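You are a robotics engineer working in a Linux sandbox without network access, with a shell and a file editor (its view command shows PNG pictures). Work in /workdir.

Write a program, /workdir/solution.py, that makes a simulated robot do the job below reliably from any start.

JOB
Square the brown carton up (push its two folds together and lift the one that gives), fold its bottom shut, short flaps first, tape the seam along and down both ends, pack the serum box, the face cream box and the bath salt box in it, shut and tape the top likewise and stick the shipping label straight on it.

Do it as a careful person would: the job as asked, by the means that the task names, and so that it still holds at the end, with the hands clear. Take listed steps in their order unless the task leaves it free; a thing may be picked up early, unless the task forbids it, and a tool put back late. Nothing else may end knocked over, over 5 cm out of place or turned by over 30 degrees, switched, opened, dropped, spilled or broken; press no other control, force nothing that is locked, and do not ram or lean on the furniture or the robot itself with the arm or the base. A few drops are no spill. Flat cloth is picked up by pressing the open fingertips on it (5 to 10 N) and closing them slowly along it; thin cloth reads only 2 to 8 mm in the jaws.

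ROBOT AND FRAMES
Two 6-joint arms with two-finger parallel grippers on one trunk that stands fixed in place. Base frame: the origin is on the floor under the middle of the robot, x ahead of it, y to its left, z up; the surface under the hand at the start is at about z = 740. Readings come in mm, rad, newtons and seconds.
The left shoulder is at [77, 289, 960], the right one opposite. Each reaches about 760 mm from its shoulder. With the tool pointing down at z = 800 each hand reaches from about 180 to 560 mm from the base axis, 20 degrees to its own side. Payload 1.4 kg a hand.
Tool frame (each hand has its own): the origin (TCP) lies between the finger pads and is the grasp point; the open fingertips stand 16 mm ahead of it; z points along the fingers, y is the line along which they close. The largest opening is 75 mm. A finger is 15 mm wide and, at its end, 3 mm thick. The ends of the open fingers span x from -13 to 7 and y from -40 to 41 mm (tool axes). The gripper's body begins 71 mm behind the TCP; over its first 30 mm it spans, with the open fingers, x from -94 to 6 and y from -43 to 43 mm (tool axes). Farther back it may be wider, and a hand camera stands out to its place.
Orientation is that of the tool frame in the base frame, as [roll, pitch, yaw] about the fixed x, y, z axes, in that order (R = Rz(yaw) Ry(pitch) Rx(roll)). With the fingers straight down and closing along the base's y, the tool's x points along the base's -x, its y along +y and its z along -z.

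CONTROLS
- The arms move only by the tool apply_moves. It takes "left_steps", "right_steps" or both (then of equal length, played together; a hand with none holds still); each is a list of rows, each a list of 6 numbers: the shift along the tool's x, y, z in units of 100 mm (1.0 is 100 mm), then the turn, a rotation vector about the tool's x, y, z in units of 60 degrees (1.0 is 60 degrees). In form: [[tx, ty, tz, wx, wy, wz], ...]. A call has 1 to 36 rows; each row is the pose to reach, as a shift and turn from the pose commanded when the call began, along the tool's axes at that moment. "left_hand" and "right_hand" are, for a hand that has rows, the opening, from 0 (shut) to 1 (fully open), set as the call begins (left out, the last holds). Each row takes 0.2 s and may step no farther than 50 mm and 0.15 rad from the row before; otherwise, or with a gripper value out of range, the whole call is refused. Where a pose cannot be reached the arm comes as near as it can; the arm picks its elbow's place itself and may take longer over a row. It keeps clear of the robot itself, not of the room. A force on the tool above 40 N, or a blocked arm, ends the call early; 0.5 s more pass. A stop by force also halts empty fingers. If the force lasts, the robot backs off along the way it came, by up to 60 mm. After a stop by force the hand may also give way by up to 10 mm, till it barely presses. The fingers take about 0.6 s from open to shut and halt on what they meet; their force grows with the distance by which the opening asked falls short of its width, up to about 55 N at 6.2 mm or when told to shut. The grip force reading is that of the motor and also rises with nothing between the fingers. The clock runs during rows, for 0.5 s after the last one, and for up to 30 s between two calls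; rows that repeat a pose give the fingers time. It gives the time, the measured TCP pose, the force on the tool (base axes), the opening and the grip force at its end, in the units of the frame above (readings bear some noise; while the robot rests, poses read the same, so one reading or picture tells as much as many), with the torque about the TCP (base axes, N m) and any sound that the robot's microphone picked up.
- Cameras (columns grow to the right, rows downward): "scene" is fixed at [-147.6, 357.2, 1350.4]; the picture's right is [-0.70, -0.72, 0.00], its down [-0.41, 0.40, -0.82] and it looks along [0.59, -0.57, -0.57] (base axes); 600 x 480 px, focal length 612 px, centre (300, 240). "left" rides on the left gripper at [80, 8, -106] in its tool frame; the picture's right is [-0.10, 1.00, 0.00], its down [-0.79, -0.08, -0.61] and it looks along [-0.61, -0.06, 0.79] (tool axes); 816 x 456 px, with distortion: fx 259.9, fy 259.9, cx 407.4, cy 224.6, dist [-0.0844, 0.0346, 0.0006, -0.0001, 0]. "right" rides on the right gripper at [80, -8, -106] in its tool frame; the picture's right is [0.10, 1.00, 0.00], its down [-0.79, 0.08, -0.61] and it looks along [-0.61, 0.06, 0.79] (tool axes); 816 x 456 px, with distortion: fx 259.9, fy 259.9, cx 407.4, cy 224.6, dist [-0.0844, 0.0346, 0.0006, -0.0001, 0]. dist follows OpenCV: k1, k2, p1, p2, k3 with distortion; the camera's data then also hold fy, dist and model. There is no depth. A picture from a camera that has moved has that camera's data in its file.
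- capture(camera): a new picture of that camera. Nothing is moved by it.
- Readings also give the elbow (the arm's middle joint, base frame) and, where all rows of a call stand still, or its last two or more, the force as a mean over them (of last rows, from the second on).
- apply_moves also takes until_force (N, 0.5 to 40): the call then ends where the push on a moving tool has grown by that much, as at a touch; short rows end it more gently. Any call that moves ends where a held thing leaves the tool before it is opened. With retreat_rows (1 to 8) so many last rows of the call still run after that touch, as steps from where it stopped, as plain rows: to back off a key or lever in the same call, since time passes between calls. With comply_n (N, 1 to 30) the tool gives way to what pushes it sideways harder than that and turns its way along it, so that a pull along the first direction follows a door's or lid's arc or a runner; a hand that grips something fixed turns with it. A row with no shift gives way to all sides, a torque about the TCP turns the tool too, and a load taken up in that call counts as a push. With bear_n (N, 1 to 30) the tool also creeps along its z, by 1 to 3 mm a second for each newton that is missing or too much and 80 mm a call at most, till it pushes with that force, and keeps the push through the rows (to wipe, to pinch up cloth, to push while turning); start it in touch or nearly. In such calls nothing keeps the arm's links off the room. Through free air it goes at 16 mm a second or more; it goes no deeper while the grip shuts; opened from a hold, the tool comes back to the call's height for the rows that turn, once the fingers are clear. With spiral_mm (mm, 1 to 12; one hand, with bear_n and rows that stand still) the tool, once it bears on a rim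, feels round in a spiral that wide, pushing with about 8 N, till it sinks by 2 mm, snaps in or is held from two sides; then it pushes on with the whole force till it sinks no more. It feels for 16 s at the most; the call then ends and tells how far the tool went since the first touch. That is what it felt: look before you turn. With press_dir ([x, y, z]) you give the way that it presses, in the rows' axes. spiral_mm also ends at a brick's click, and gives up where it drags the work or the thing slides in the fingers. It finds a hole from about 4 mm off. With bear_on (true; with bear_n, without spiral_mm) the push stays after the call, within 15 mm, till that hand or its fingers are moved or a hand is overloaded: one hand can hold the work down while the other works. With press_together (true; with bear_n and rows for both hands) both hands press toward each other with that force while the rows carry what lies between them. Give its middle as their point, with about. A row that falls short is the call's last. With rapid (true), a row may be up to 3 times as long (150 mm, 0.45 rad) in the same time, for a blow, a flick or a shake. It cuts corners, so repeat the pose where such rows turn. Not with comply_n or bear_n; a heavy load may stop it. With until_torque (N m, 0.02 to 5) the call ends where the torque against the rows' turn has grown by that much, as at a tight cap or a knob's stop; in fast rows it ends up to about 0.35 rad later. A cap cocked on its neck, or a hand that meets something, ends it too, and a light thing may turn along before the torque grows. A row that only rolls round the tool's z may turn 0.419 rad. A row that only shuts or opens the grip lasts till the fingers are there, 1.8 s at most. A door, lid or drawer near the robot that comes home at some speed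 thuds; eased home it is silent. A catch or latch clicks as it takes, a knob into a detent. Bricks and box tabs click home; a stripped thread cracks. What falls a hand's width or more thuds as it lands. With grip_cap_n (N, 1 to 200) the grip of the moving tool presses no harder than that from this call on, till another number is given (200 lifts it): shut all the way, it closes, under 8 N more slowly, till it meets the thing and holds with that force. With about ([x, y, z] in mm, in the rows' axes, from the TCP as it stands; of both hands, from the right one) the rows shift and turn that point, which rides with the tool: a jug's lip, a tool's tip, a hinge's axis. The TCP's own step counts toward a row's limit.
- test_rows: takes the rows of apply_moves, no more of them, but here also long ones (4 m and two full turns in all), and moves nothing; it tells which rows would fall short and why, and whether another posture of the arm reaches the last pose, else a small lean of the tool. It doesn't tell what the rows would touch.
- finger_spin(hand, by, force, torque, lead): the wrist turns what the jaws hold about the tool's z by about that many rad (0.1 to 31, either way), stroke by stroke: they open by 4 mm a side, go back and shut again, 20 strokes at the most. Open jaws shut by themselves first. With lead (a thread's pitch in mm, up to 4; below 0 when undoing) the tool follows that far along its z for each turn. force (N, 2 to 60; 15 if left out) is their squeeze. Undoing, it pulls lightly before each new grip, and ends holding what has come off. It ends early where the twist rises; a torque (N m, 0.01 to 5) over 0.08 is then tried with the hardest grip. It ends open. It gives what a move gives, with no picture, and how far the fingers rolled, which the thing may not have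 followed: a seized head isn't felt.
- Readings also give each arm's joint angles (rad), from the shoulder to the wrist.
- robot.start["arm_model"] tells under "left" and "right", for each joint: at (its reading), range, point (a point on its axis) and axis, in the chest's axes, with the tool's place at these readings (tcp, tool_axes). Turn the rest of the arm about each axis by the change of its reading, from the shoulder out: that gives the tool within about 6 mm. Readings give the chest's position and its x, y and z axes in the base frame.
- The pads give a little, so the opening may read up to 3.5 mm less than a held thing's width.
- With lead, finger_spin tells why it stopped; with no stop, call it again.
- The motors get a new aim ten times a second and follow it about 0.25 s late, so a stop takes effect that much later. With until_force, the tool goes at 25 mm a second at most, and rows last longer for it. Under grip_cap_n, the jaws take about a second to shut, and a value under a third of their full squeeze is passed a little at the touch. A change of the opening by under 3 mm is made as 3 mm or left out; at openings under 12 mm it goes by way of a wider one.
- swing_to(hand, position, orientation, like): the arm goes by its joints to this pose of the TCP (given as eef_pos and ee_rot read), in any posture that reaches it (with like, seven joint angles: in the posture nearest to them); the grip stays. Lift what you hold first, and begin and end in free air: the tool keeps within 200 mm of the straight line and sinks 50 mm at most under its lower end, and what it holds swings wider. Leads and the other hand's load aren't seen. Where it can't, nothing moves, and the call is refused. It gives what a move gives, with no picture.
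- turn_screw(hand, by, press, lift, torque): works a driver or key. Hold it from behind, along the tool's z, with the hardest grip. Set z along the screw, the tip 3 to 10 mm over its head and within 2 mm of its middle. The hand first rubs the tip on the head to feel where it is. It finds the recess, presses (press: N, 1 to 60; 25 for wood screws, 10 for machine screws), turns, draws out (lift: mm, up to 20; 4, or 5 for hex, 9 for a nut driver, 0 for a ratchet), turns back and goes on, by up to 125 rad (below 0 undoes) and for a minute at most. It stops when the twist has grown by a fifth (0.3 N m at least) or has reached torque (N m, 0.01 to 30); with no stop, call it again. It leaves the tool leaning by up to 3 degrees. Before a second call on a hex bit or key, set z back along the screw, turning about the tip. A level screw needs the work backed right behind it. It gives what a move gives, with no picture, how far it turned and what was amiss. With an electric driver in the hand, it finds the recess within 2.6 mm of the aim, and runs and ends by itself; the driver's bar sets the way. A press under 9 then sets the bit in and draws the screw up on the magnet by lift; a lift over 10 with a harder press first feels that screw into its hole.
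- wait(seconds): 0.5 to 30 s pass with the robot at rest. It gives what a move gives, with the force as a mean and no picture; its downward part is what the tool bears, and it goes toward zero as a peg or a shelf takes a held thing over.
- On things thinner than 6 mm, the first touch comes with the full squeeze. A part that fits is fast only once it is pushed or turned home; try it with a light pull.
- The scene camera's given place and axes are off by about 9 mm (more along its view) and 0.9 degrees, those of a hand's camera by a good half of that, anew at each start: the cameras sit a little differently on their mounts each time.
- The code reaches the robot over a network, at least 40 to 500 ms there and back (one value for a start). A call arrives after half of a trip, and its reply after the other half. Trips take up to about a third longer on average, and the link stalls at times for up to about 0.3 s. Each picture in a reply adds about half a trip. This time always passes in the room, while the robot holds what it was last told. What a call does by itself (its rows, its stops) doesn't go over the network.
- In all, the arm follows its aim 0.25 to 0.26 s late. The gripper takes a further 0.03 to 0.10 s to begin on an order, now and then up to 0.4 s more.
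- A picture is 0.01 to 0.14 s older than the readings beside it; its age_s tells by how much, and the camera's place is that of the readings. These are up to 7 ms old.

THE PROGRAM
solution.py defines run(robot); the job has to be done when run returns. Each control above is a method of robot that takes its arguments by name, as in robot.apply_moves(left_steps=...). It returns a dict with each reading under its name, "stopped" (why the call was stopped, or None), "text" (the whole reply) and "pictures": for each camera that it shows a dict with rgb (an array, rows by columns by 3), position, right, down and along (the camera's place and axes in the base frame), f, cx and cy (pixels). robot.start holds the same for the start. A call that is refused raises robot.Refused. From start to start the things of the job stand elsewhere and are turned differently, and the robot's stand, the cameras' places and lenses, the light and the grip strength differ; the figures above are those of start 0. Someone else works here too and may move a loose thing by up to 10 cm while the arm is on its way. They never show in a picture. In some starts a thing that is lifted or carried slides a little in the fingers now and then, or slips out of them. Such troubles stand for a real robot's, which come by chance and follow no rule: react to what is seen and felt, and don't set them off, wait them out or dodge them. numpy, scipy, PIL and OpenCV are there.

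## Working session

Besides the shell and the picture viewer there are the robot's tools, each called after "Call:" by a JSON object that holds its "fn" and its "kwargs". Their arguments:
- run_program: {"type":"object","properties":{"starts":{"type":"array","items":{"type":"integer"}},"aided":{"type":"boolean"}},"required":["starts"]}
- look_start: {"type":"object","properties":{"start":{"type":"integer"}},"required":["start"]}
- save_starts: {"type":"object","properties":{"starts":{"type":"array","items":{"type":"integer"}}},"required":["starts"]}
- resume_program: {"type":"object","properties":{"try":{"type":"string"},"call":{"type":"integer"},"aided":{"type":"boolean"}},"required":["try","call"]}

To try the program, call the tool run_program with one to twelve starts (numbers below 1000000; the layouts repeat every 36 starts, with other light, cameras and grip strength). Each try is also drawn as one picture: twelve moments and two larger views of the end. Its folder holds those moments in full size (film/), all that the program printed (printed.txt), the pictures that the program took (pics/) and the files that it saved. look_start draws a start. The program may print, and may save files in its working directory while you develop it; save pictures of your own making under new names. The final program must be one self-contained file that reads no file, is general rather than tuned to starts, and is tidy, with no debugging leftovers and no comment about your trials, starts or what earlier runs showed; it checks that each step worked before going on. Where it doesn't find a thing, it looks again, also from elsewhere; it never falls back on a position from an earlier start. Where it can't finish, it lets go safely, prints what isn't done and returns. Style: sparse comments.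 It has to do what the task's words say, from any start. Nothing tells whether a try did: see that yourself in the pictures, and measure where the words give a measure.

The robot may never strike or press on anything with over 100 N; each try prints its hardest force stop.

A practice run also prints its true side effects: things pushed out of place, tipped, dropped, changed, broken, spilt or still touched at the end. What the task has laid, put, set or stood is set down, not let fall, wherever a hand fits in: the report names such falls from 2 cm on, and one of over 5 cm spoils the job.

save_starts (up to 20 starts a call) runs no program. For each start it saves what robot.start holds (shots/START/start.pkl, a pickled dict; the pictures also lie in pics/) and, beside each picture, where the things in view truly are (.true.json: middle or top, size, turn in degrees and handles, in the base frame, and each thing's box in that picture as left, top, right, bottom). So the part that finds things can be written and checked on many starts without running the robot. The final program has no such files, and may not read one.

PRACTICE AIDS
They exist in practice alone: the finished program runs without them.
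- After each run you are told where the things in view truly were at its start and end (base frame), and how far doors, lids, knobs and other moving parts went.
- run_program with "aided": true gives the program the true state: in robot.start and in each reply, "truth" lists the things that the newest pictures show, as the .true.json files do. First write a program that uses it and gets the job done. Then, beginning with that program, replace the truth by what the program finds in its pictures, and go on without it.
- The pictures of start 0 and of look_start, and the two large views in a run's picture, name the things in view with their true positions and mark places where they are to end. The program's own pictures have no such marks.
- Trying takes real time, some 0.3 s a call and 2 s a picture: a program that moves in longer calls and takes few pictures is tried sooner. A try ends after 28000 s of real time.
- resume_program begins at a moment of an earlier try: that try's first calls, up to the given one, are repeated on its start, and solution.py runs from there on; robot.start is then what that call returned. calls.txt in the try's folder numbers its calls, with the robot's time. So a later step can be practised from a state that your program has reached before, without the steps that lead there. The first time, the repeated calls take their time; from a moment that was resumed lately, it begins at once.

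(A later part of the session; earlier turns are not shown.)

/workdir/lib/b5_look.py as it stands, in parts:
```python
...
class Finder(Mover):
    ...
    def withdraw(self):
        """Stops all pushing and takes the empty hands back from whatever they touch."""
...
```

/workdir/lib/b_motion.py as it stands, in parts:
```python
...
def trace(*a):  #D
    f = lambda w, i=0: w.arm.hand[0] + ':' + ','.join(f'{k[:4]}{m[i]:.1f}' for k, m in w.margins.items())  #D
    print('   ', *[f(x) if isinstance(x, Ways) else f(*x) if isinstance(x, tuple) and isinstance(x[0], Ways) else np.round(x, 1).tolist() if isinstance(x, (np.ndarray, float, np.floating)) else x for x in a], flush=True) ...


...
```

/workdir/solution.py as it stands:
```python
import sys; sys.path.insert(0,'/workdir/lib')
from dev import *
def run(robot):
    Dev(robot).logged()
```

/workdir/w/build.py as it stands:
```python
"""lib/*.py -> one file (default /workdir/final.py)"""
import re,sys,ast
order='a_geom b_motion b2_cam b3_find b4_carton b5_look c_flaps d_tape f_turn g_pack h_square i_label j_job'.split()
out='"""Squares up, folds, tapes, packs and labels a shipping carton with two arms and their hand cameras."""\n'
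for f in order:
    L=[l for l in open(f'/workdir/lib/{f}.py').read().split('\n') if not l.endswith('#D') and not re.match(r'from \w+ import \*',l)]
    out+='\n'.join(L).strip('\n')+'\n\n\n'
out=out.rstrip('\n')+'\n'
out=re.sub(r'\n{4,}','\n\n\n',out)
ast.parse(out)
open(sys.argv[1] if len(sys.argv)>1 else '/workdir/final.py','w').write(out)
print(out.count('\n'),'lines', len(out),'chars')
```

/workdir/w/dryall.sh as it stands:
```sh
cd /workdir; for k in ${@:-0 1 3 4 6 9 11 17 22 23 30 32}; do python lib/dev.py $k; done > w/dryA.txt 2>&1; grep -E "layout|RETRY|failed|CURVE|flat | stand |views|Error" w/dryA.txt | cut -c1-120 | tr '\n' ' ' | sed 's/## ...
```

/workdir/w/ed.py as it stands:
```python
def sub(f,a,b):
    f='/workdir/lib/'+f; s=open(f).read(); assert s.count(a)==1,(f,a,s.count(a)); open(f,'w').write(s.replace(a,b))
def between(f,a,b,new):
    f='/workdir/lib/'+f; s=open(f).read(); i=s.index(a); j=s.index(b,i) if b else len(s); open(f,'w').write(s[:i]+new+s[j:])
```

```bash
cd /workdir; cat lib/b5_look.py; cat lib/j_job.py
```

```text
from b4_carton import *


# ---------------------------------------------------------------- looking

SIGHTLINES = orientations(-Z, 60, 10)
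GAZES = frame([[0, -0.45, 1]] + [[s * x, y, 1] for x, y in ((0.4, -0.35), (0.75, -0.2), (0.9, 0.05)) for s in (-1, 1)], X)
UNSEEN = [box([600, 0, TABLE], np.eye(3), [430, 1200, 100]), box([900, 0, 900], np.eye(3), [280, 1200, 200])]


def is_sure(name, share, count, score):
    return count > 8 and share > 0.38 and score > (0.22 if name == "flat carton" else 0.6)


def strayed(p, last, period=360):
    return np.linalg.norm(p[:2] - last[:2]) + 1.5 * abs(wrap(p[2] - last[2], period))


class Finder(Mover):
    def __init__(self, robot):
        super().__init__(robot)
        self.places, self.clutter, self.carton, self.edge = {}, [], None, 150.0

    def things(self, *but):
        return self.clutter + [outline(name, p) for name, p in self.places.items() if name not in but]

    def room(self, *but):
        return TOP + self.things(*but)

    def around(self, *but):
        return self.room(*but) + (self.carton.bulk() if self.carton else [])

    def reach(self, hand, T, opening=None):
        """One hand goes to T while the other makes way."""
        self.travel(self.around(), {} if opening is None else {hand: opening}, **{hand: T, OTHER[hand]: resting_pose(OTHER[hand])})

    def look(self, *hands):
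        return [View(self.call("capture", camera=h)["pictures"][h], self.arms[h], self.arms[OTHER[h]]) for h in hands]

    def survey(self):
        """Looks the table over with both hands, calibrates the arms on these pictures and finds the things."""
        views = [View(self.robot.start["pictures"][h], self.arms[h], self.arms[OTHER[h]]) for h in HANDS]
        for q in SURVEY:
            self.travel(UNSEEN, **{h: fk(h, q) for h in HANDS})
            views += self.look(*HANDS)
        calibration = Calibration(views)
        calibration.solve()
        calibration.apply()
        balance(views)
        found = {name: find(views, name, [450, -150, 0], (260, 560), 180) for name in SHAPES}
        cloud = calibration.apply(levelling(views, {name: f[0] for name, f in found.items() if name != "label" and f[1] > 0.25}))
        found = {name: find(views, name, f[0], 15, 5) for name, f in found.items()}
        self.places = {name: f[0] for name, f in found.items()}
        self.edge, side = table_edges(views)
        self.clutter = clutter(views, cloud, self.things(), self.edge) + [box([500, side - 100, 900], np.eye(3), [800, 100, 700])]
        self.surveyed(found, views)  #D
        for name, (_, *marks) in found.items():
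            if not is_sure(name, *marks):
                self.locate(name)

    def viewpoint(self, hand, points, other, rise, swing):
        """A pose from which the hand's camera sees the points past its shut fingers, from rise degrees up."""
        arm, middle = self.arms[hand], points.mean(0)
        lens = View(self.robot.start["pictures"][hand], arm, None, 0.0)
        far = 1.7 * np.linalg.norm(points - middle, axis=1).max() + 60
        cameras = np.concatenate([pose(middle - k * far * SIGHTLINES[:, :, 2], SIGHTLINES @ gaze.T) for k in (0.8, 1.0, 1.25) for gaze in GAZES])
        w = Ways(arm, (cameras @ inv(arm.mount))[:, None])
        T = cameras[w.index]
        seen = pick_pixels(cv2.erode(lens.free, np.ones((15, 15))), lens.pixels((points - T[:, None, :3, 3]) @ T[:, :3, :3])).mean(1)
        wanted = heading(bearing(root(hand) - middle) + swing) * np.cos(np.radians(rise)) + np.sin(np.radians(rise)) * Z
        side = T[:, :3, 3] - middle
        w.bonus += 4 * seen + 5 * unit(side) @ wanted - np.linalg.norm(side, axis=1) / far
        w.margins["reach"] = w.margins["reach"] + 0.4
        w.margins["other"] = (ball_gap(arm.reckoned(arm.solve(w.prune(1500).T[:, 0])[0], 0.0), other) - self.berth) / 45
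        return w.clear("room", self.around(), 35).best()[0]

    def sight(self, points, hands=HANDS, rise=62.0, swings=(0, 0)):
        """Pictures of the points from above, each hand's from a side that is swung round from its own."""
        goals = {h: resting_pose(h) for h in HANDS}
        try:
            for h in hands:
                other = self.arms[OTHER[h]]
                goals[h] = self.viewpoint(h, points, other.reckoned(other.solve(goals[other.hand])[0], 0.0), rise, swings[HANDS.index(h)])
            self.travel(self.around(), dict.fromkeys(hands, 0), **goals)
        except Failed as why:
            if isinstance(why, Stopped) or len(hands) == 1:
                raise
            return self.sight(points, ["left" if points[:, 1].mean() > -100 else "right"], rise, swings)
        return self.look(*hands)

    def spot(self, name, views, span, turn=180):
        """Whether the pictures show a thing near its last place; if so, its place is renewed."""
        p, *marks = find(views, name, self.places[name], span, turn, self.carton.bulk() if self.carton else ())
        p, marks = self.spotted(name, views, span, turn, p, marks)  #D
        if is_sure(name, *marks):
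            self.places[name] = p
        return is_sure(name, *marks)

    def glimpse(self, name, *hands):
        """Whether hands that are close to a thing see it in its place."""
        views, shape, last = self.look(*hands), SHAPES[name], self.places[name]
        fits = [] if name == "label" else [find(views, name, last, 50, 14, self.carton.bulk() if self.carton else ())]
        if name in ("label", *SIZES):
            fits.append(fit([v.filtered(shape.look) for v in views], shape.model, last, shape.spread, (), (10, 7, 5, 3.5)))
        p, share, *more = max(fits, key=lambda f: f[1])
        self.spotted(name, views, 50, 14, p, [share, *more, 1][:3], True)  #D
        there = strayed(p, last, shape.period) < (9 if name == "label" else 20) and share > (0.58 if name in ("label", *SIZES) else 0.4)
        if there and name in ("gun", *SIZES):
            self.places[name] = p
        return there

    def locate(self, name):
        y = self.places[name][1]
        hands = HANDS if -350 < y < 80 else ["left" if y > 0 else "right"]
        for span, rise, swing in ((130, 68, 0), (200, 75, 60), (400, 55, -40)):
            if self.spot(name, self.sight(corners(*outline(name, self.places[name]), span / 3), hands, rise, (swing, -swing)), span):
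                return self.places[name]
        raise Failed(f"the {name} is not to be seen")

    def approach(self, name, go, hands, slack=12.0):
        """Goes to a thing and makes sure that it still lies there."""
        last = self.places[name]
        go()
        if not self.glimpse(name, *hands):
            if strayed(self.locate(name), last, SHAPES[name].period) > slack:
                raise Moved(f"the {name} has moved")
            go()

    def likeliest(self, views, guesses, span, turn):
        fits = []
        for guess in guesses:
            fits.append(follow(views, guess, span, turn, self.things()))
            if fits[-1][1] > 0.47:
                break
        return self.tracked(views, span, turn, fits)  #D
        return max(fits, key=lambda f: f[1])

    def track(self, *others, rise=62, swings=(0, 0)):
        """Renews the carton's state; others are further ways in which it may have come to rest. Gives the pictures."""
        expected, views = self.carton, []
        guesses = [expected, *others, *expected.variants()]
        for span, turn, least, *side in ((110, 25, 0.43, rise, swings), (140, 45, 0.38, 70, (50, -50)), (200, 90, 0.28, 52, (-30, 30))):
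            views += self.sight(corners(*guesses[0].bulk()[0], span / 5), HANDS, *side)
            found, share, count = self.likeliest(views, guesses, span, turn)
            agrees = type(found) is type(expected) and strayed(found.state, expected.state) < 12 and np.abs(found.state - expected.state)[4:].max() < 12
            if share > (0.28 if agrees else least) and count > 40:
                self.carton = found
                return views
        raise Failed("the carton is not to be seen")

    def approach_carton(self, go, hands):
        """Goes to the carton and makes sure that it still stands there."""
        c = self.carton
        go()
        views = self.look(*hands)
        p, share, count = fit(views, c.model, c.state, c.spread, self.things(), (12, 8, 5, 3.5), c.faint)
        self.confirmed(views, p, share, count)  #D
        if count > 12 and (share < 0.4 or count > 25 and strayed(p, c.state) > 11):
            self.track()
            if strayed(self.carton.state, c.state) > 9:
                raise Moved("the carton has moved")
            self.carton = c
            go()

    def withdraw(self):
        """Stops all pushing and takes the empty hands back from whatever they touch."""
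        free = [arm for arm in self.arms.values() if not len(arm.held)]
        with contextlib.suppress(Stopped):
            self.go(rows=3, **{h: arm.at for h, arm in self.arms.items()})
            self.go(hold=1, grips={arm.hand: min(arm.opening + 14, 75) for arm in free}, options=dict(grip_cap_n=200))
        goals = {arm.hand: shifted(arm.at @ pose([0, 0, -45]), 25 * Z) for arm in free}
        with contextlib.suppress(Stopped):
            self.go(mm=15, **{h: T for h, T in goals.items() if self.arms[h].solve(T)[1] > 0.02})

    def persist(self, act, review, done=None, tries=4, passable=None):
        """Repeats act, and after it review, until done (or until act runs through). After the last try, passable is enough."""
        while tries > 0:
            if done and done():
                return
            try:
                tries -= 1
                act()
                if not done:
                    return
            except Moved as why:
                trace('MOVED', str(why))  #D
                tries += 0.7
                continue
            except Failed as why:
                trace('RETRY', str(why))  #D
                self.withdraw()
            try:
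                review()
            except Stopped as why:
                trace('AGAIN', str(why))  #D
                self.withdraw()
                review()
        if not (done and done() or passable and passable()):
            raise Failed("it did not work in several tries")
from i_label import *


# ---------------------------------------------------------------- the job

class Job(Labeller):
    carried = None

    def pack_all(self):
        for name in PACKED:
            self.pack(name)

    def steps(self):
        return [("finding the things", self.survey),
                ("squaring the carton up", self.square_up),
                ("folding its bottom shut", self.fold_flaps),
                ("taping its bottom", self.tape),
                ("turning it upright", self.turn_over),
                ("packing the boxes", self.pack_all),
                ("folding its top shut", self.fold_flaps),
                ("taping its top", self.tape),
                ("sticking the label on", self.label)]

    def tidy_up(self):
        """Sets down what the hands hold, puts the gun back and takes the hands away."""
        chores = [("setting the box down", lambda: self.carried and self.box_check(self.carried[1])),
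                  ("laying the tape gun down", lambda: len(self.right.held) and (self.back_off(), self.drop_check())),
                  ("putting the tape gun back", lambda: hasattr(self, "gun_home") and self.return_gun()),
                  ("clearing the hands", lambda: self.travel(self.around(), **{h: resting_pose(h) for h in HANDS}))]
        return [name for name, chore in chores if not self.works(name, chore)]

    def works(self, name, step):
        try:
            trace('=====', name)  #D
            step()
            return True
        except Exception as why:
            import traceback; isinstance(why, Failed) or print(traceback.format_exc())  #D
            print(f"{name} failed: {why}")
            return False

    def run(self):
        steps = self.steps()
        while steps and self.works(*steps[0]):
            steps.pop(0)
        if steps:
            self.works("letting go", self.withdraw)
        undone = [name for name, _ in steps] + self.tidy_up()
        print("not done: " + ", ".join(undone) if undone else "done")


def run(robot):
    Job(robot).run()
```

```bash
cd /workdir/w; python - <<'E'
from ed import *
sub('b5_look.py',"""                trace('MOVED', str(why))  #D
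                tries += 0.7""","""                trace('MOVED', str(why))  #D
                print(f"starting over: {why}")
                tries += 0.7""")
sub('b5_look.py',"""                trace('RETRY', str(why))  #D
                self.withdraw()""","""                trace('RETRY', str(why))  #D
                print(f"breaking off: {why}")
                self.withdraw()""")
E
cd /workdir; time bash w/dryall.sh 0 4 23; cat lib/d_tape.py; cat lib/c_flaps.py
```

```text
layout 0 stand 917 [452,-210,-48] 0.9 2 stand 843 [490,-232,-45] 1 1.2 flat [471,-199,-131] [463,-224,-74] 1.3 views 78 calls 260 t 750.7 
layout 4 stand 917 [452,-254,-45] 0.4 0.4 stand 843 [452,-276,-52] 0.5 0.5 flat [407,-317,-90] [414,-340,-77] 1 views 78 calls 259 t 742.8 
layout 23 stand 917 [452,-232,-48] 0.9 1.1 stand 843 [476,-232,-45] 0.8 0.9 flat [335,-254,-57] [414,-299,-74] 1.1 views 78 calls 259 t 745.2 
from c_flaps import *


# ---------------------------------------------------------------- the tape gun

ROLLER = np.array([141.5, -50.5, 29.0])
GUN_BALLS = np.array([[141.5, -50.5, 29, 24], [118, -26, 29, 26], [-45, -17, 29, 21], [-90, -17, 29, 21], [-138, -17, 29, 21]] +
                     [[*(26 * heading(a) + [36.5, 9, 29]), 32] for a in range(0, 360, 72)])
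# The roller's way in legs of (along the carton, height over the rim, pitch of the handle, push along, push down).
TAPE_RUN = dict(near=[(160, -70, 85, 0, 0)],
                start=[(131, -69, 85, 0, 0), (125.5, -68, 85, -4, 0), (125.5, -66, 85, -5, -0.5)],
                up=[(125.5, -22, 85, -5, -1)],
                over=[(125.5, -10, 85, -1.5, -1), (125, 7, 85, -1, -1), (120, 20, 85, -0.5, -0.5), (108, 20, 85, -0.5, 0), (99, 16, 85, -0.5, 1),
                      (88, 14, 85, -0.5, 4), (72, 14, 86, -0.5, 6.5), (45, 15, 88, -0.5, 8)],
                along=[(5, 15, 78, 0, 8), (-30, 15, 68, 0, 8), (-65, 15, 54, 0, 8), (-100, 15, 42, 0, 7), (-110, 15, 40, 0, 5), (-120, 15, 39, -1, 2.5),
                       (-133, 13, 38, -1, 0), (-134, -10, 37, 0, 0)],
                end=[(-125.5, -12, 37, 3, 0.5), (-125.5, -15, 37, 5, 0.5)],
                down=[(-125.5, -78, 37, 5, 0.5)],
                cut=[(-125.5, -79, 45, 5, 0.5), (-125.5, -73, 53, 4, 0), (-140, -62, 55, 0, 0), (-165, -45, 55, 0, 0), (-170, 25, 60, 0, 0)])


def gun_grasp(flipped=1, along=-55.0, tilt=25.0, lean=0.0):
    return pose(np.multiply.outer(along, X) + [0, -17, 22], rot(X, lean) @ rot(Y, -tilt) @ frame(-Z, -X) @ rot(Z, 180 * flipped))


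def moved_balls(T, balls):
    points = T[..., None, :3, 3] + spun(T[..., None, :, :], balls[:, :3])
    return np.concatenate([points, np.broadcast_to(balls[:, 3:], points.shape[:-1] + (1,))], -1)


TAPING = gun_grasp()
HOLDING, BACKING = 12.5, 2.5
CARRYING = grid_of((0, 1), (-55, -80), (0, 15, 30), (0, -12, -24))


class Taper(Folder):
    def carry_ways(self, places):
        """Ways to grasp the gun where it lies and to let it go at each of the places."""
        up, down = placed(self.places["gun"]) @ gun_grasp(*CARRYING.T), placed(places)[:, None] @ gun_grasp(*CARRYING.T[:3])
        T = np.stack(np.broadcast_arrays(up, down), 2).reshape(-1, 2, 4, 4)
        w = Ways(self.right, np.concatenate([T, T @ pose([0, 0, -70])], 1), 46, len(T))
        w.bonus = -0.5 * np.abs(dot(w.T[:, 0, :3, 2], heading(self.places["gun"][2])) - 0.2) + 0.04 * CARRYING[w.index % len(CARRYING), 3]
        return w.clear("room", self.things("gun", "flat carton"), 20)

    def parking(self):
        """A place for the gun, away from the work, where the hand can take it the way that it tapes."""
        now = self.places["gun"]
        P = grid_of(np.arange(max(self.edge + 75, 330), 540, 30), np.arange(min(now[1] - 80, -620), -520, 30), range(0, 80, 10))
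        T = placed(P) @ TAPING
        w = Ways(self.right, np.stack([T, T @ pose([0, 0, -70])], 1), 46, len(P)).clear("room", self.things("gun", "flat carton"), 20)
        balls = moved_balls(placed(P), GUN_BALLS)
        margin = np.min([w.by_group(len(P), 1), self.carry_ways(P).by_group(len(P), len(CARRYING)), clearance(balls, self.things("gun")) / 20], 0)
        best = np.argmax(np.minimum(margin, 1.1) - 0.002 * np.maximum((balls[..., 1] + balls[..., 3]).max(1), -640) + 0.05 * np.minimum(margin, 2))
        trace('parking', P[best], margin[best])  #D
        return P[best]

    def return_gun(self):
        """Puts the gun back where it lay, or as near to there as the hand reaches."""
        steps = grid_of((0, -14, -26), (0, 14, 26), (0, -9, -18, 9))
        steps = steps[np.linalg.norm(steps[:, :2], axis=1) < 32]
        margin = self.carry_ways(self.gun_home + steps).by_group(len(steps), len(CARRYING))
        self.move_gun(self.gun_home + steps[np.argmax(np.minimum(margin, 0.8) - np.linalg.norm(steps, axis=1) / 100)])

    def take_gun(self, *style):
        grasp, at = gun_grasp(*style[:3]), lambda: placed(self.places["gun"]) @ gun_grasp(*style)
        self.approach("gun", lambda: self.reach("right", at() @ pose([0, 0, -70]), 46), ["right"], 18)
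        T, D = at(), inv(grasp)
        self.go(mm=20, right=[T @ pose([0, 0, -45]), T])
        width = self.grip("right", 200, 3)
        self.show('gun gripped')  #D
        if not 15 < width < 28:
            raise Failed("the gun is not in the hand")
        self.grasp, self.gun_place = grasp, self.places.pop("gun")
        self.right.hold(moved_balls(D, GUN_BALLS), 4.2, put(D, [10, 0, 25]), put(D, ROLLER))
        self.right.width = 24.0
        self.go(mm=25, right=shifted(T, 80 * Z))

    def put_gun(self, place):
        T = placed(place) @ self.grasp
        self.travel(self.around(), right=shifted(T, 70 * Z))
        self.go(mm=14, hold=1, right=[shifted(T, 12 * Z), (T, -2 * Z)])
        self.right.release()
        self.places["gun"] = place
        self.go(rows=2, right=T)
        self.go(grips=dict(right=46), hold=2)
        self.go(right=T @ pose([0, 0, -70]))

    def drop_check(self):
        """After a mishap with the gun: lays it down, or finds it if it has left the hand."""
        if len(self.right.held) and self.right.opening > 15:
            return self.put_gun(self.gun_place)
        if len(self.right.held):
            gun = self.right.at @ inv(self.grasp)
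            self.places["gun"] = np.r_[gun[:2, 3], bearing(gun[:3, 0])]
            self.right.release()
            self.withdraw()
        self.locate("gun")

    def move_gun(self, place):
        def act():
            w = self.carry_ways(place[None])
            w.best()
            self.take_gun(*CARRYING[w.index[0]])
            self.put_gun(place)

        def review():
            if len(self.right.held) or not self.glimpse("gun", "right"):
                self.drop_check()

        there = lambda p: np.linalg.norm(p[:2] - place[:2]) < 18 and abs(wrap(p[2] - place[2])) < 7
        self.persist(act, review, lambda: there(self.places["gun"]))

    def off_the_run(self, w, key, push, run):
        """Scores the left hand's ways by their push and their distance from the gun and from the right arm."""
        T, forces = (np.array(part) for part in zip(*run))
        w.pressing(push, [key])
        told = self.left.told(w.T[:, key], self.left.bearable(w.T[:, key], push))
        w.margins["arm"] = (np.min([ball_gap(told, one) for one in self.right.told(T, forces)], 0) - 36) / 18
        balls = w.balls[:, key].copy()
        balls[:, -3:, 3] += [20, 40, 40]
        w.margins["gun"] = (np.min([ball_gap(balls, one) for one in moved_balls(T @ inv(TAPING), GUN_BALLS)], 0) - 5) / 22
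        return w.clear("room", self.room(), 25)

    def hold_ways(self, c, run):
        """Where the left hand can press both long flaps down, a finger on each."""
        flip, lean, side, twist = grid_of((1, -1), (10, 20, 30, 36, 42, 48), (-6, 0, 6), (-12, 0, 12)).T
        R = rot(Z, twist) @ rot(-c.v, lean) @ rot(c.u, side) @ frame(-Z, flip[:, None] * c.u)
        w = Ways(self.left, pose(c.point(-68, 0) + np.array([62, 20, 4])[:, None] * Z - (R @ TIP)[:, None], R[:, None]), 38)
        w.bonus -= (0.04 * np.abs(side) + 0.02 * np.abs(twist) + 0.015 * lean)[w.index]
        w.margins["reach"] += 0.4
        return self.off_the_run(w, 2, BACKING * c.u - HOLDING * Z, run["start"] + run["up"] + run["over"])

    def beside_ways(self, c, run):
        """Where the left hand can press on the far flap while the gun passes."""
        spots = [c.point(u, v, 3)[None] for u in (-45, -15, 15) for v in (50, 58)]
        w = Ways(self.left, np.concatenate([fingertip_paths(p, Z[None], facing=0.45) for p in spots]), 0.0, 2000)
        w.bonus += -0.5 * w.T[:, 0, 2, 2] - 0.003 * np.abs((w.T[:, 0, :3, 3] - c.point(0, 0)) @ c.u)
        return self.off_the_run(w.slope([c.flap("B", 90)], [0]), 0, -HOLDING * Z, run["over"][-1:] + run["along"] + run["down"] + run["cut"])

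    def tape_margin(self, c):
        run = self.tape_run(c)
        reach = self.right.solve(np.array([T for leg in run.values() for T, _ in leg]))[1].min()
        return min(reach / 0.4, self.hold_ways(c, run).margin(), self.beside_ways(c, run).margin() - 0.25)

    def tape_run(self, c):
        def key(u, up, pitch, along, down):
            R = frame(-c.v, np.cos(np.radians(pitch)) * c.u - np.sin(np.radians(pitch)) * Z)
            return pose(c.point(u, 0, up - 1) - R @ ROLLER, R) @ TAPING, along * c.u - down * Z

        return {name: [key(*k) for k in leg] for name, leg in TAPE_RUN.items()}

    def lay_tape(self):
        """While the left hand holds the flaps shut, the gun rolls up one end wall, along the seam and down the other."""
        c = self.carton
        run = self.tape_run(c)
        (above, halfway, down), (press,) = self.hold_ways(c, run).best(), self.beside_ways(c, run).best()
        self.approach_carton(lambda: self.travel(self.around(), dict(left=75), left=above), ["left"])
        self.go(mm=10, left=[(blend(above, halfway, 0.5), NO_FORCE), (halfway, -7 * Z)])
        self.show('halfway')  #D
        self.go(rows=3, grips=dict(left=36), left=(down, self.left.bearable(down, BACKING * c.u - HOLDING * Z)))
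        self.show('held')  #D
        if self.left.at[2, 3] > down[2, 3] + 12:
            raise Failed("the flaps do not go down")
        self.carton = Sealed(c.state, c.rim)
        self.travel(self.around(), right=run["near"][0][0])
        self.roll(run["near"])
        aside = self.roll(run["start"])[1] @ c.u * c.u
        if abs(aside @ c.u) > 22:
            raise Failed("the carton is not where the roller meets it")
        if "rip" not in self.roll(run["up"], aside)[0]:
            raise Failed("the tape does not take")
        heard, behind = self.roll(run["over"], aside)
        if behind @ c.u > 50:
            heard, behind = self.roll(run["over"], aside + 8 * Z)
        if behind @ c.u > 50:
            raise Failed("the roller does not get over the edge")
        self.go(mm=14, left=[down, shifted(down, 30 * Z)])
        self.go(grips=dict(left=0), left=shifted(press, 30 * Z))
        self.go(mm=12, rows=3, left=[press, (press, self.left.bearable(press, -HOLDING * Z))])
        self.show('beside')  #D
        aside -= self.roll(run["along"], aside)[1] * Z
        aside += self.roll(run["end"], aside)[1] @ c.u * c.u
        self.rolled_down = "rip" in self.roll(run["down"], aside)[0] and "rip" in heard
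        self.roll(run["cut"], aside)
        self.go(left=[press, shifted(press, 35 * Z)])

    def roll(self, leg, aside=0.0):
        """Runs a leg of the roller's way. Gives what was heard, and how far the roller ends from its aim."""
        self.heard = ""
        self.go(mm=10, right=[(shifted(T, aside), force) for T, force in leg])
        self.roller(self.heard)  #D
        return self.heard, put(self.right.at, self.right.lever) - put(self.right.goal, self.right.lever)

    def check_tape(self):
        """Looks whether the flaps are shut, and how far the tape runs."""
        rim, creased = self.carton.rim, dict(L=90, R=90, F=48, B=48)
        views = self.track(Carton(self.carton.state, rim, **creased), rise=50, swings=(0, 100))
        self.carton = follow(views, Sealed(self.carton.state, rim), 15, 4)[0]
        seam, *ends = self.carton.tape_shares(views)
        self.tape_seen(views, seam, ends)  #D
        self.taped = not any(share < 0.45 for share in (seam, *ends)) and (self.rolled_down or seam > 0.75 and ends[0] > 0.6)
        if not seam > 0.15:
            self.carton = follow(views, Carton(self.carton.state, rim, **creased), 15, 4)[0]

    def tape(self):
        def act():
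            if not len(self.right.held):
                if not self.folded("FB", 72):
                    self.centre(self.tape_margin)
                T = placed(self.places["gun"]) @ TAPING
                if self.right.solve(np.array([T, T @ pose([0, 0, -70])]))[1].min() < 0.08:
                    self.move_gun(self.parking())
                self.take_gun()
            self.lay_tape()
            self.put_gun(self.gun_place)

        def review():
            if len(self.right.held) or not self.glimpse("gun", "right"):
                self.back_off()
                self.drop_check()
            self.check_tape()

        self.taped = self.rolled_down = False
        self.persist(act, review, lambda: self.taped)

    def back_off(self):
        """Takes the gun off the carton, or else straight up."""
        if len(self.right.held) and self.right.opening > 15:
            at = self.right.at
            off = put(at, self.right.lever) - self.carton.point(0, 0, -150) if self.carton else 999 * Z
            with contextlib.suppress(Stopped):
                self.go(mm=12, right=[at, shifted(at, 45 * unit(off) if np.linalg.norm(off[:2]) < 190 else 20 * Z)])
from b5_look import *


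# ---------------------------------------------------------------- the flaps

FOLDER = dict(L="left", B="left", R="right", F="right")
LONG_ANGLES = np.array([20.0, 45, 65, 84])
SPREAD_ANGLES, SPREAD_PUSH = np.array([-14.0, -32, -32, -10]), np.array([3.0, 4, 4, 0])
CREASING_PUSH = 8.0
SHORT_ANGLES, SHORT_PUSH = np.array([0.0, 25, 50, 75, 100, 128]), np.array([0, 3.2, 3.5, 3.9, 4.2, 3.8, 3.5])


class Folder(Finder):
    @property
    def stand(self):
        return self.stands[self.carton.rim]

    def flap_ways(self, hand, name, place, bends=()):
        """Ways to pinch a flap, take the carton to a place by it and there bend it through some angles."""
        c, angles = self.carton, (self.carton.angle[name], *bends)
        goal = c.at(np.r_[place, min(c.shear, 0) if bends else c.shear, c.state[4:]])
        grid = grid_of(range(-75, 76, 25) if name in "FB" else (-25, 0, 25), (52,), range(-60, 61, 15), (1, -1))
        if c.angle["L"] > 70:
            grid = np.r_[grid, grid_of((-101,), (56,), (-90, -70, -50), (1, -1))]
        T = [c.flap_grasp(name, angles[0], *grid.T)] + [goal.flap_grasp(name, a, *grid.T) for a in angles]
        off = [shifted(K @ pose([0, 0, -28]), 42 * state.flap_axes(name, a)[0]) for K, state, a in ((T[0], c, angles[0]), (T[-1], goal, angles[-1]))]
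        w = Ways(self.arms[hand], np.stack([off[0], *T, off[1]], 1), 34)
        w.bonus -= 0.005 * (np.abs(grid[:, 0]) + np.abs(grid[:, 2]))[w.index]
        return w.clear("carton", c.parts(name), 12, [0, 1]).clear("flap", [c.flap(name)], 12, [1], PALM).clear("room", self.room(), 25)

    def pinch(self, hands):
        if not all([1 < self.grip(hand, 35, 3) < 8 for hand in hands]):
            raise Failed("the flap is not in the hand")

    def lead_flaps(self, paths):
        near = {h: paths[h][0] if h in paths else resting_pose(h) for h in HANDS}
        self.approach_carton(lambda: self.travel(self.around(), dict.fromkeys(paths, 36), **near), list(paths))
        self.go(mm=15, **{h: T[1] for h, T in paths.items()})
        self.pinch(paths)
        self.go(mm=10, rad=0.06, hold=1, **{h: [shifted(T[1], 4 * Z), shifted(T[2], 4 * Z), *T[2:-1]] for h, T in paths.items()})
        self.show('led')  #D
        self.carton.state = np.r_[self.stand, self.carton.state[3:]]
        self.go(hold=2, grips=dict.fromkeys(paths, 30), options=dict(grip_cap_n=200))
        self.go(mm=22, **{h: T[-1] for h, T in paths.items()})

    def shift(self):
        """Slides the standing carton to its place by one of its long flaps."""
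        w = max((self.flap_ways(h, k, self.stand) for h in HANDS for k in "FB"), key=lambda w: w.score()[0])
        self.lead_flaps({w.arm.hand: w.best()})

    def centre(self, margin=lambda c: 1.0, far=48):
        """Shifts the carton back to its stand if it has strayed far, or to where the arms have little margin."""
        def fine():
            off = strayed(self.carton.state, self.stand) + 1.5 * abs(self.carton.yaw - self.stand[2])
            return off < 14 or off < far and margin(self.carton) > 0.25

        self.persist(self.shift, self.track, fine, 3, lambda: margin(self.carton) > 0)

    def reach_flaps(self, grips, goals):
        goals = {FOLDER[k]: T for k, T in goals.items()}
        self.approach_carton(lambda: self.travel(self.around(), grips, **goals), HANDS)

    def spread_long(self):
        """Both hands bend the long flaps outward, so that the short ones pass between them."""
        ways = lambda: [self.flap_ways(FOLDER[k], k, self.stand, (-17, -35, -35, -12)) for k in "BF"]
        self.centre(lambda c: min(w.margin() for w in ways()), 110)
        self.lead_flaps(dict(zip(HANDS, best_pair(*ways(), (0, 1, 2)))))
        self.carton.angle.update(F=-12.0, B=-12.0)
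        self.carton.state = np.r_[self.stand, min(self.carton.shear, 5), self.carton.state[4:]]

    def finger_ways(self, c):
        """Ways for a finger of the left hand to come down inside its short flap and push it outward."""
        angles = np.r_[[np.clip(c.angle["L"], 0, 12) + 10] * 2, SPREAD_ANGLES]
        d, n = c.flap_axes("L", angles)
        T = fingertip_paths(c.hinge("L")[0] + 60 * d - 2 * n, -n, facing=-0.5 - angles[0] / 150)
        T[:, 0, :3, 3] += 36 * Z + 5 * c.u
        w = Ways(self.left, T)
        w.bonus -= w.T[:, 0, 2, 2]
        return w.slope([c.flap("L", angles[3])], [3], 0.2).clear("carton", c.parts("L"), 15).clear("room", self.room(), 25)

    def spread_short(self):
        """The right hand bends a short flap outward while the left pushes the other, so that a hand fits into the carton."""
        ways = lambda c: [self.finger_ways(c), self.flap_ways("right", "R", c.state[:3], tuple(SPREAD_ANGLES))]
        self.centre(lambda c: min(w.margin() for w in ways(c)))
        c = self.carton
        L, R = best_pair(*ways(c), (0, 1, 2))
        self.reach_flaps(dict(left=0, right=36), dict(L=L[0], R=R[0]))
        self.go(mm=15, left=L[1], right=R[1])
        self.pinch(["right"])
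        push = np.outer(SPREAD_PUSH, c.u)
        self.go(mm=10, rad=0.06, rows=2, left=list(zip(L[2:], -push)), right=list(zip(R[3:-1], push)))
        self.show('spread')  #D
        c.angle.update(L=-11.0, R=-11.0)
        self.ungrip("right", 30, 2)
        self.go(mm=22, left=L[0], right=R[-1])

    def short_ways(self, c):
        grid = grid_of((-12, 0, 12, 24, 36), (-8, 0, 8, 16), (-12, -6, 0, 6, 12), (-14, 0, 14), (-34, -24))
        first, final, pitch, twist, aside = grid.T
        ways = []
        for name in "LR":
            at, out, _ = c.hinge(name)
            d, n = c.flap_axes(name, np.r_[min(c.angle[name], 0), SHORT_ANGLES[1:]])
            lean = first[:, None] + (final - first)[:, None] * SHORT_ANGLES / SHORT_ANGLES[-1]
            R = rot(Z, twist)[:, None] @ rot(np.cross(Z, out), lean) @ rot(out, pitch)[:, None] @ frame(-Z, -c.across)
            outward = np.sign(R[0, 0, :, 1] @ out)
            tips = np.tile(at + 55 * d + 3.5 * n, (len(grid), 1, 1))
            tips[:, -1] = at - 15 * out - 38 * Z - 29 * outward * R[:, -1, :, 1]
            w = Ways(self.arms[FOLDER[name]], pose(tips + aside[:, None, None] * c.across - R @ (TIP - 39 * outward * Y), R), 75)
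            w.bonus -= 0.01 * (np.abs(twist) + np.abs(final) + 2 * np.maximum(-first, 0))[w.index]
            ways.append(w.clear("flaps", [c.flap(k, -12) for k in "FB"], 14).clear("room", self.room(), 25, [0, -1]))
        return ways

    def fold_short(self):
        """Each open hand bends a short flap in with its inner finger, then pinches it toward its wall."""
        c = self.carton
        paths = {k: np.insert(T, -1, blend(T[-2], T[-1], 0.6), 0) for k, T in zip("LR", best_pair(*self.short_ways(c), (-3, -2)))}
        normals = {k: c.flap_axes(k, np.r_[SHORT_ANGLES, SHORT_ANGLES[-1]])[1] for k in paths}
        keys = {FOLDER[k]: list(zip(T, -SHORT_PUSH[:, None] * normals[k])) for k, T in paths.items()}
        self.reach_flaps(dict.fromkeys(HANDS, 75), {k: shifted(T[0], 22 * normals[k][0]) for k, T in paths.items()})
        self.go(mm=12, **{h: k[:-1] for h, k in keys.items()})
        self.show('partly')  #D
        c.angle.update(L=52.0, R=52.0)
        # In a skewed carton the flaps catch on the long walls.
        if max((arm.at - arm.goal)[2, 3] for arm in self.arms.values()) < 21:
            self.go(mm=12, **{h: [k[-1], (k[-1][0], -2 * Z)] for h, k in keys.items()})
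            self.show('in')  #D
            self.go(grips=dict.fromkeys(HANDS, 17), hold=5, options=dict(grip_cap_n=200))
            self.show('pinched')  #D
            c.angle.update({k: 91.0 if self.arms[FOLDER[k]].opening < 28 else 72.0 for k in paths})
            with contextlib.suppress(Stopped):
                self.go(grips=dict.fromkeys(HANDS, 75), hold=2)
        self.go(**{FOLDER[k]: [T[-3], shifted(T[1], 40 * Z)] for k, T in paths.items()})

    def long_ways(self, c, name):
        """The left hand takes a long flap by its near end and rolls it in."""
        tilt, flip = grid_of((4, 8, 12, 16, 22, 30), (1, -1)).T
        angles = np.r_[c.angle[name], np.maximum(LONG_ANGLES, c.angle[name] + 2)]
        T = np.stack([c.flap_grasp(name, a, -103, 61, tilt - 90, flip) for a in angles], 1)
        w = Ways(self.left, np.concatenate([T[:, :1] @ pose([0, 0, -50]), T], 1), 4)
        w.margins["reach"] = w.margins["reach"] + 0.7
        return w.clear("flap", [c.flap("F" if name == "B" else "B")], 20).clear("room", self.room(), 25).pressing(-CREASING_PUSH * Z, slice(2, None))

    def fold_long(self, name):
        """Creases a long flap; the hand bears down on it, so that the carton neither slides nor tips."""
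        c = self.carton
        near, *T = self.long_ways(c, name).best()
        self.approach_carton(lambda: self.reach("left", near, 36), ["left"])
        self.go(mm=15, left=T[0])
        self.grip("left", 45, 3)
        self.show('flap held')  #D
        self.go(mm=12, rad=0.1, left=[(T[0], -6 * Z)] + [(K, self.left.bearable(K, -CREASING_PUSH * Z)) for K in T[1:]])
        self.call("wait", seconds=5)
        self.show('creased')  #D
        self.go(mm=12, left=[(T[-2], -5 * Z), (T[-3], -2 * Z)])
        c.angle[name] = 44.0
        self.ungrip("left", 24, 1, left=T[-3])
        self.go(mm=20, left=T[-3] @ pose([0, 0, -50]))

    def folded(self, names, least):
        return min(self.carton.angle[k] for k in names) > least

    def open_wide(self, names):
        act = self.spread_long if names == "BF" else self.spread_short
        self.persist(act, self.track, lambda: max(self.carton.angle[k] for k in names) < -3, 3,
                     lambda: max(self.carton.angle[k] for k in names) < 4)

    def fold_flaps(self):
        def short():
            self.open_wide("BF")
            self.centre(lambda c: min(w.margin() for w in self.short_ways(c)))
            self.fold_short()

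        def long(name):
            self.centre(lambda c: self.long_ways(c, name).margin())
            self.fold_long(name)

        self.persist(short, self.track, lambda: self.folded("LR", 80))
        for name in "BF":
            self.persist(lambda: long(name), self.track, lambda: self.folded(name, 40), 3, lambda: self.folded(name, 33))
real	1m59.284s
user	1m57.547s
sys	0m2.006s
```

```bash
cd /workdir; python w/build.py; cp final.py solution.py; mkdir -p old; cp final.py old/final_v1.py; grep -nE "trace\(|self\.show\(|#D|surveyed|spotted|tracked|confirmed|self\.roller|tape_seen" solution.py; grep -nE "^\s*#" solution.py | head -40; python - <<'E'
import ast,builtins
src=open('/workdir/solution.py').read()
t=ast.parse(src)
# attribute calls on self that are not defined anywhere
defs={n.name for n in ast.walk(t) if isinstance(n,(ast.FunctionDef,ast.ClassDef))}
attrs=set()
for n in ast.walk(t):
    if isinstance(n,ast.Attribute) and isinstance(n.ctx,ast.Store): attrs.add(n.attr)
    if isinstance(n,ast.ClassDef):
        for b in n.body:
            if isinstance(b,ast.Assign):
                for x in ast.walk(b):
                    if isinstance(x,ast.Name) and isinstance(x.ctx,ast.Store): attrs.add(x.id)
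print('undefined self attrs',{n.attr for n in ast.walk(t) if isinstance(n,ast.Attribute) and isinstance(n.value,ast.Name) and n.value.id=='self' and n.attr not in defs|attrs})
stored={n.id for n in ast.walk(t) if isinstance(n,ast.Name) and isinstance(n.ctx,ast.Store)}|defs|{a.arg for n in ast.walk(t) if isinstance(n,ast.arguments) for a in n.args+n.kwonlyargs+[x for x in (n.vararg,n.kwarg) if x]}|{(a.asname or a.name).split('.')[0] for n in ast.walk(t) if isinstance(n,(ast.Import,ast.ImportFrom)) for a in n.names}|{n.name for n in ast.walk(t) if isinstance(n,ast.ExceptHandler)}
print('undefined names',{n.id for n in ast.walk(t) if isinstance(n,ast.Name) and n.id not in stored and not hasattr(builtins,n.id)})
used={n.id for n in ast.walk(t) if isinstance(n,ast.Name) and isinstance(n.ctx,ast.Load)}|{n.attr for n in ast.walk(t) if isinstance(n,ast.Attribute) and isinstance(n.ctx,ast.Load)}
print('unused defs',sorted(d for d in defs if d not in used and not d.startswith('__')))
top={x.id for n in t.body if isinstance(n,ast.Assign) for x in ast.walk(n) if isinstance(x,ast.Name) and isinstance(x.ctx,ast.Store)}
print('unused consts',sorted(top-used))
print('unused attrs',sorted(attrs-used))
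E
```

```text
2448 lines 127554 chars
19:# ---------------------------------------------------------------- geometry
108:# ---------------------------------------------------------------- the arm
230:# ---------------------------------------------------------------- moving
460:            # A stop resets the commands of both arms. A hand that only touched a thing may also be said to have lost it.
574:        # Fingers that may still be round something shut only when they are away.
580:# ---------------------------------------------------------------- the hand cameras
776:# ---------------------------------------------------------------- finding things
1029:# ---------------------------------------------------------------- the carton
1197:# ---------------------------------------------------------------- looking
1389:# ---------------------------------------------------------------- the flaps
1506:        # In a skewed carton the flaps catch on the long walls.
1561:# ---------------------------------------------------------------- the tape gun
1566:# The roller's way in legs of (along the carton, height over the rim, pitch of the handle, push along, push down).
1785:# ---------------------------------------------------------------- turning and shifting the carton
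1859:        # A foot that has come down too far ahead bears the hand up.
1913:# ---------------------------------------------------------------- the boxes
1915:# Each box's turn and its way down as (height over the floor, across the carton, lean). The short flaps need both ends free.
2108:# ---------------------------------------------------------------- squaring the carton up
2112:# The fold's angle and the push on it, along and down. Past upright, only the push down keeps the carton from sliding.
2317:# ---------------------------------------------------------------- the label
2319:# The fingers' way as (ahead, up): off the feeder from the label's free end, and down onto the flap from the carton's middle.
2393:                # A label that is neither on the carton nor on the feeder still sticks to the fingers.
2401:# ---------------------------------------------------------------- the job
undefined self attrs set()
undefined names set()
unused defs ['exerted']
unused consts []
unused attrs []
```

Call:
{"fn": "run_program", "kwargs": {"starts": [108,109,110,111,112,113,114,115,116,117,118,119], "aided": false}}

```text
start 108: the program ran to its end; ended at 817 s after 371 calls; force stops 0; side effects: none; picture: runs/100_start108/film.png
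truly, at the start (base frame, mm): serum box middle [303.0, 140.0, 759.0], turned 93.0 degrees; brown carton inside top [438.0, -170.0, 818.0], turned -131.0 degrees; face cream box middle [441.0, 138.0, 760.0], turned -84.0 degrees; bath salt box middle [458.0, 38.0, 756.0], turned -47.0 degrees; shipping label middle [581.0, 53.0, 815.0], turned -98.0 degrees; brown carton back bottom flap middle [306.0, -254.0, 751.0], turned to 0.0 degrees (shut 90.0, open 0.0); brown carton right bottom flap middle [286.0, -283.0, 744.0], turned to -0.0 degrees (shut 90.0, open 0.0); brown carton back wall middle [373.0, -313.0, 751.0], turned to 178.0 degrees (shut 90.0, open 0.0); brown carton front bottom flap middle [404.0, -141.0, 742.0], turned to 0.0 degrees (shut 90.0, open 0.0); brown carton left bottom flap middle [430.0, -117.0, 748.0], turned to 0.0 degrees (shut 90.0, open 0.0); brown carton back top flap middle [440.0, -371.0, 751.0], turned to 0.0 degrees (shut 90.0, open 0.0); brown carton left wall middle [494.0, -173.0, 748.0], turned to 2.0 degrees (shut 90.0, open 0.0); brown carton front top flap middle [538.0, -258.0, 742.0], turned to 0.0 degrees (shut 90.0, open 0.0); label feeder middle [606.0, 49.0, 777.0], turned -98.0 degrees; brown carton left top flap middle [558.0, -228.0, 748.0], turned to 0.0 degrees (shut 90.0, open 0.0); pink pyjama shorts middle [671.0, 284.0, 781.0], its own corners (two of the hem, then the upper outer ends) [[627.0, 299.0, 745.0], [635.0, 188.0, 746.0], [748.0, 184.0, 745.0], [770.0, 313.0, 747.0]], the middle of its top edge [699.0, 218.0, 745.0], 17% lying open
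truly, at the end (base frame, mm): brown carton middle [547.0, -168.0, 792.0], turned -44.0 degrees; shipping label middle [521.0, -198.0, 845.0], turned -135.0 degrees; brown carton back top flap middle [471.0, -256.0, 843.0], turned to 90.3 degrees (shut 90.0, open 0.0); brown carton back wall middle [444.0, -283.0, 792.0], turned to 92.5 degrees (shut 90.0, open 0.0); brown carton left top flap middle [444.0, -173.0, 839.0], turned to 90.0 degrees (shut 90.0, open 0.0); brown carton right top flap middle [547.0, -278.0, 839.0], turned to 90.0 degrees (shut 90.0, open 0.0); brown carton front top flap middle [520.0, -196.0, 843.0], turned to 90.3 degrees (shut 90.0, open 0.0); brown carton left wall middle [415.0, -148.0, 792.0], turned to 87.5 degrees (shut 90.0, open 0.0); brown carton right wall middle [576.0, -304.0, 792.0], turned to 87.5 degrees (shut 90.0, open 0.0); red tape gun middle [431.0, -656.0, 769.0], turned -21.0 degrees; face oil bottle middle [650.0, 505.0, 777.0], turned -90.0 degrees; pink pyjama shorts middle [671.0, 284.0, 781.0], its own corners (two of the hem, then the upper outer ends) [[627.0, 299.0, 745.0], [635.0, 188.0, 746.0], [748.0, 184.0, 745.0], [770.0, 313.0, 747.0]], the middle of its top edge [699.0, 218.0, 745.0], 17% lying open; washing basket middle [675.0, 264.0, 780.0], turned -90.0 degrees
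truly, parts that move: brown carton back bottom flap turns from 90 (shut) to 0 (open) degrees: 0 at the start, -25.3 to 90.5 on the way, 90 at the end; brown carton right bottom flap turns from 90 (shut) to 0 (open) degrees: -0 at the start, -0 to 164.5 on the way, 89.9 at the end; brown carton back wall turns from 90 (shut) to 0 (open) degrees: 178 at the start, 45 to 178 on the way, 92.5 at the end; brown carton front bottom flap turns from 90 (shut) to 0 (open) degrees: 0 at the start, -12.1 to 90.5 on the way, 90 at the end; brown carton left bottom flap turns from 90 (shut) to 0 (open) degrees: 0 at the start, 0 to 164.9 on the way, 89.7 at the end; brown carton back top flap turns from 90 (shut) to 0 (open) degrees: 0 at the start, -12 to 90.3 on the way, 90.3 at the end; brown carton left wall turns from 90 (shut) to 0 (open) degrees: 2 at the start, 2 to 135 on the way, 87.5 at the end; brown carton front top flap turns from 90 (shut) to 0 (open) degrees: 0 at the start, -21.9 to 90.3 on the way, 90.3 at the end
done

start 109: the program ran to its end; ended at 965 s after 393 calls; force stops 0; side effects: none; picture: runs/100_start109/film.png
truly, at the start (base frame, mm): brown carton middle [495.0, -163.0, 742.0], turned -113.0 degrees; serum box middle [397.0, 130.0, 759.0], turned 49.0 degrees; brown carton inside top [454.0, -146.0, 818.0], turned -113.0 degrees; face cream box middle [464.0, 243.0, 760.0], turned -100.0 degrees; bath salt box middle [500.0, 99.0, 756.0], turned 76.0 degrees; shipping label middle [662.0, 141.0, 815.0], turned -75.0 degrees; brown carton front bottom flap middle [413.0, -129.0, 742.0], turned to 0.0 degrees (shut 90.0, open 0.0); brown carton back bottom flap middle [356.0, -267.0, 751.0], turned to 0.0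 degrees (shut 90.0, open 0.0); brown carton left bottom flap middle [430.0, -98.0, 748.0], turned to 0.0 degrees (shut 90.0, open 0.0); brown carton right bottom flap middle [346.0, -301.0, 744.0], turned to -0.0 degrees (shut 90.0, open 0.0); brown carton back wall middle [438.0, -301.0, 751.0], turned to 178.0 degrees (shut 90.0, open 0.0); brown carton left wall middle [509.0, -131.0, 748.0], turned to 2.0 degrees (shut 90.0, open 0.0); brown carton front top flap middle [577.0, -197.0, 742.0], turned to 0.0 degrees (shut 90.0, open 0.0); brown carton left top flap middle [587.0, -163.0, 748.0], turned to 0.0 degrees (shut 90.0, open 0.0); brown carton back top flap middle [520.0, -335.0, 751.0], turned to 0.0 degrees (shut 90.0, open 0.0); label feeder middle [687.0, 148.0, 777.0], turned -75.0 degrees
truly, at the end (base frame, mm): brown carton middle [549.0, -174.0, 792.0], turned -45.0 degrees; shipping label middle [526.0, -206.0, 845.0], turned -136.0 degrees; brown carton back top flap middle [471.0, -259.0, 843.0], turned to 90.3 degrees (shut 90.0, open 0.0); brown carton back wall middle [444.0, -286.0, 792.0], turned to 92.0 degrees (shut 90.0, open 0.0); brown carton left top flap middle [445.0, -177.0, 838.0], turned to 91.9 degrees (shut 90.0, open 0.0); brown carton right top flap middle [548.0, -283.0, 838.0], turned to 91.3 degrees (shut 90.0, open 0.0); brown carton front top flap middle [522.0, -201.0, 843.0], turned to 90.2 degrees (shut 90.0, open 0.0); brown carton left wall middle [417.0, -151.0, 792.0], turned to 88.0 degrees (shut 90.0, open 0.0); red tape gun middle [487.0, -528.0, 769.0], turned 17.0 degrees
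truly, parts that move: brown carton front bottom flap turns from 90 (shut) to 0 (open) degrees: 0 at the start, -13.4 to 90.4 on the way, 90 at the end; brown carton back bottom flap turns from 90 (shut) to 0 (open) degrees: 0 at the start, -27.5 to 90.2 on the way, 90 at the end; brown carton left bottom flap turns from 90 (shut) to 0 (open) degrees: 0 at the start, 0 to 159.9 on the way, 89.7 at the end; brown carton right bottom flap turns from 90 (shut) to 0 (open) degrees: -0 at the start, -0 to 165.6 on the way, 89.7 at the end; brown carton back wall turns from 90 (shut) to 0 (open) degrees: 178 at the start, 45 to 178 on the way, 92 at the end; brown carton left wall turns from 90 (shut) to 0 (open) degrees: 2 at the start, 2 to 135 on the way, 88 at the end; brown carton front top flap turns from 90 (shut) to 0 (open) degrees: 0 at the start, -19.6 to 90.2 on the way, 90.2 at the end; brown carton left top flap turns from 90 (shut) to 0 (open) degrees: 0 at the start, -14.8 to 162.1 on the way, 91.9 at the end
done

start 110: the program ran to its end; ended at 860 s after 394 calls; force stops 1, the hardest at 40 N; side effects: none; picture: runs/100_start110/film.png
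truly, at the start (base frame, mm): brown carton middle [474.0, -281.0, 742.0], turned -90.0 degrees; serum box middle [347.0, 15.0, 759.0], turned -178.0 degrees; brown carton inside top [429.0, -282.0, 818.0], turned -90.0 degrees; face cream box middle [414.0, 85.0, 760.0], turned -91.0 degrees; bath salt box middle [430.0, -63.0, 756.0], turned -22.0 degrees; shipping label middle [582.0, -28.0, 815.0], turned -109.0 degrees; brown carton left bottom flap middle [389.0, -247.0, 748.0], turned to 0.0 degrees (shut 90.0, open 0.0); brown carton front bottom flap middle [385.0, -282.0, 742.0], turned to 0.0 degrees (shut 90.0, open 0.0); brown carton left wall middle [474.0, -246.0, 748.0], turned to 2.0 degrees (shut 90.0, open 0.0); brown carton back bottom flap middle [386.0, -432.0, 751.0], turned to 0.0 degrees (shut 90.0, open 0.0); brown carton left top flap middle [559.0, -246.0, 748.0], turned to 0.0 degrees (shut 90.0, open 0.0); brown carton back wall middle [475.0, -431.0, 751.0], turned to 178.0 degrees (shut 90.0, open 0.0); brown carton front top flap middle [563.0, -281.0, 742.0], turned to 0.0 degrees (shut 90.0, open 0.0); brown carton back top flap middle [563.0, -431.0, 751.0], turned to 0.0 degrees (shut 90.0, open 0.0); face oil bottle middle [650.0, 455.0, 777.0], turned -90.0 degrees; label feeder middle [607.0, -37.0, 777.0], turned -109.0 degrees
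truly, at the end (base frame, mm): brown carton middle [555.0, -182.0, 792.0], turned -45.0 degrees; shipping label middle [534.0, -213.0, 845.0], turned -137.0 degrees; brown carton back top flap middle [477.0, -268.0, 843.0], turned to 90.2 degrees (shut 90.0, open 0.0); brown carton back wall middle [450.0, -295.0, 792.0], turned to 92.1 degrees (shut 90.0, open 0.0); brown carton left top flap middle [451.0, -186.0, 839.0], turned to 90.0 degrees (shut 90.0, open 0.0); brown carton right top flap middle [554.0, -292.0, 839.0], turned to 90.0 degrees (shut 90.0, open 0.0); brown carton front top flap middle [528.0, -209.0, 843.0], turned to 90.3 degrees (shut 90.0, open 0.0); brown carton left wall middle [423.0, -160.0, 792.0], turned to 87.9 degrees (shut 90.0, open 0.0); brown carton right wall middle [582.0, -318.0, 792.0], turned to 87.9 degrees (shut 90.0, open 0.0); red tape gun middle [443.0, -615.0, 769.0], turned 16.0 degrees; face oil bottle middle [650.0, 455.0, 777.0], turned -90.0 degrees; wrapped face soap middle [645.0, 540.0, 759.0], turned -90.0 degrees; pink pyjama shorts middle [671.0, 234.0, 781.0], its own corners (two of the hem, then the upper outer ends) [[627.0, 249.0, 745.0], [635.0, 138.0, 746.0], [748.0, 134.0, 745.0], [770.0, 263.0, 747.0]], the middle of its top edge [699.0, 168.0, 745.0], 17% lying open
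truly, parts that move: brown carton left bottom flap turns from 90 (shut) to 0 (open) degrees: 0 at the start, 0 to 165.3 on the way, 89.7 at the end; brown carton front bottom flap turns from 90 (shut) to 0 (open) degrees: 0 at the start, -11.8 to 90.3 on the way, 90 at the end; brown carton left wall turns from 90 (shut) to 0 (open) degrees: 2 at the start, 2 to 135 on the way, 87.9 at the end; brown carton back bottom flap turns from 90 (shut) to 0 (open) degrees: 0 at the start, -26.7 to 90.3 on the way, 90 at the end; brown carton left top flap turns from 90 (shut) to 0 (open) degrees: 0 at the start, -15 to 159.3 on the way, 90 at the end; brown carton back wall turns from 90 (shut) to 0 (open) degrees: 178 at the start, 45 to 178 on the way, 92.1 at the end; brown carton front top flap turns from 90 (shut) to 0 (open) degrees: 0 at the start, -14.4 to 90.3 on the way, 90.3 at the end; brown carton back top flap turns from 90 (shut) to 0 (open) degrees: 0 at the start, -13 to 90.3 on the way, 90.2 at the end
breaking off: stopped in row 5 (left hand): the force on the tool passed its limit at 40 N (the readings are from after the stop); the commanded pose is now the measured one
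done

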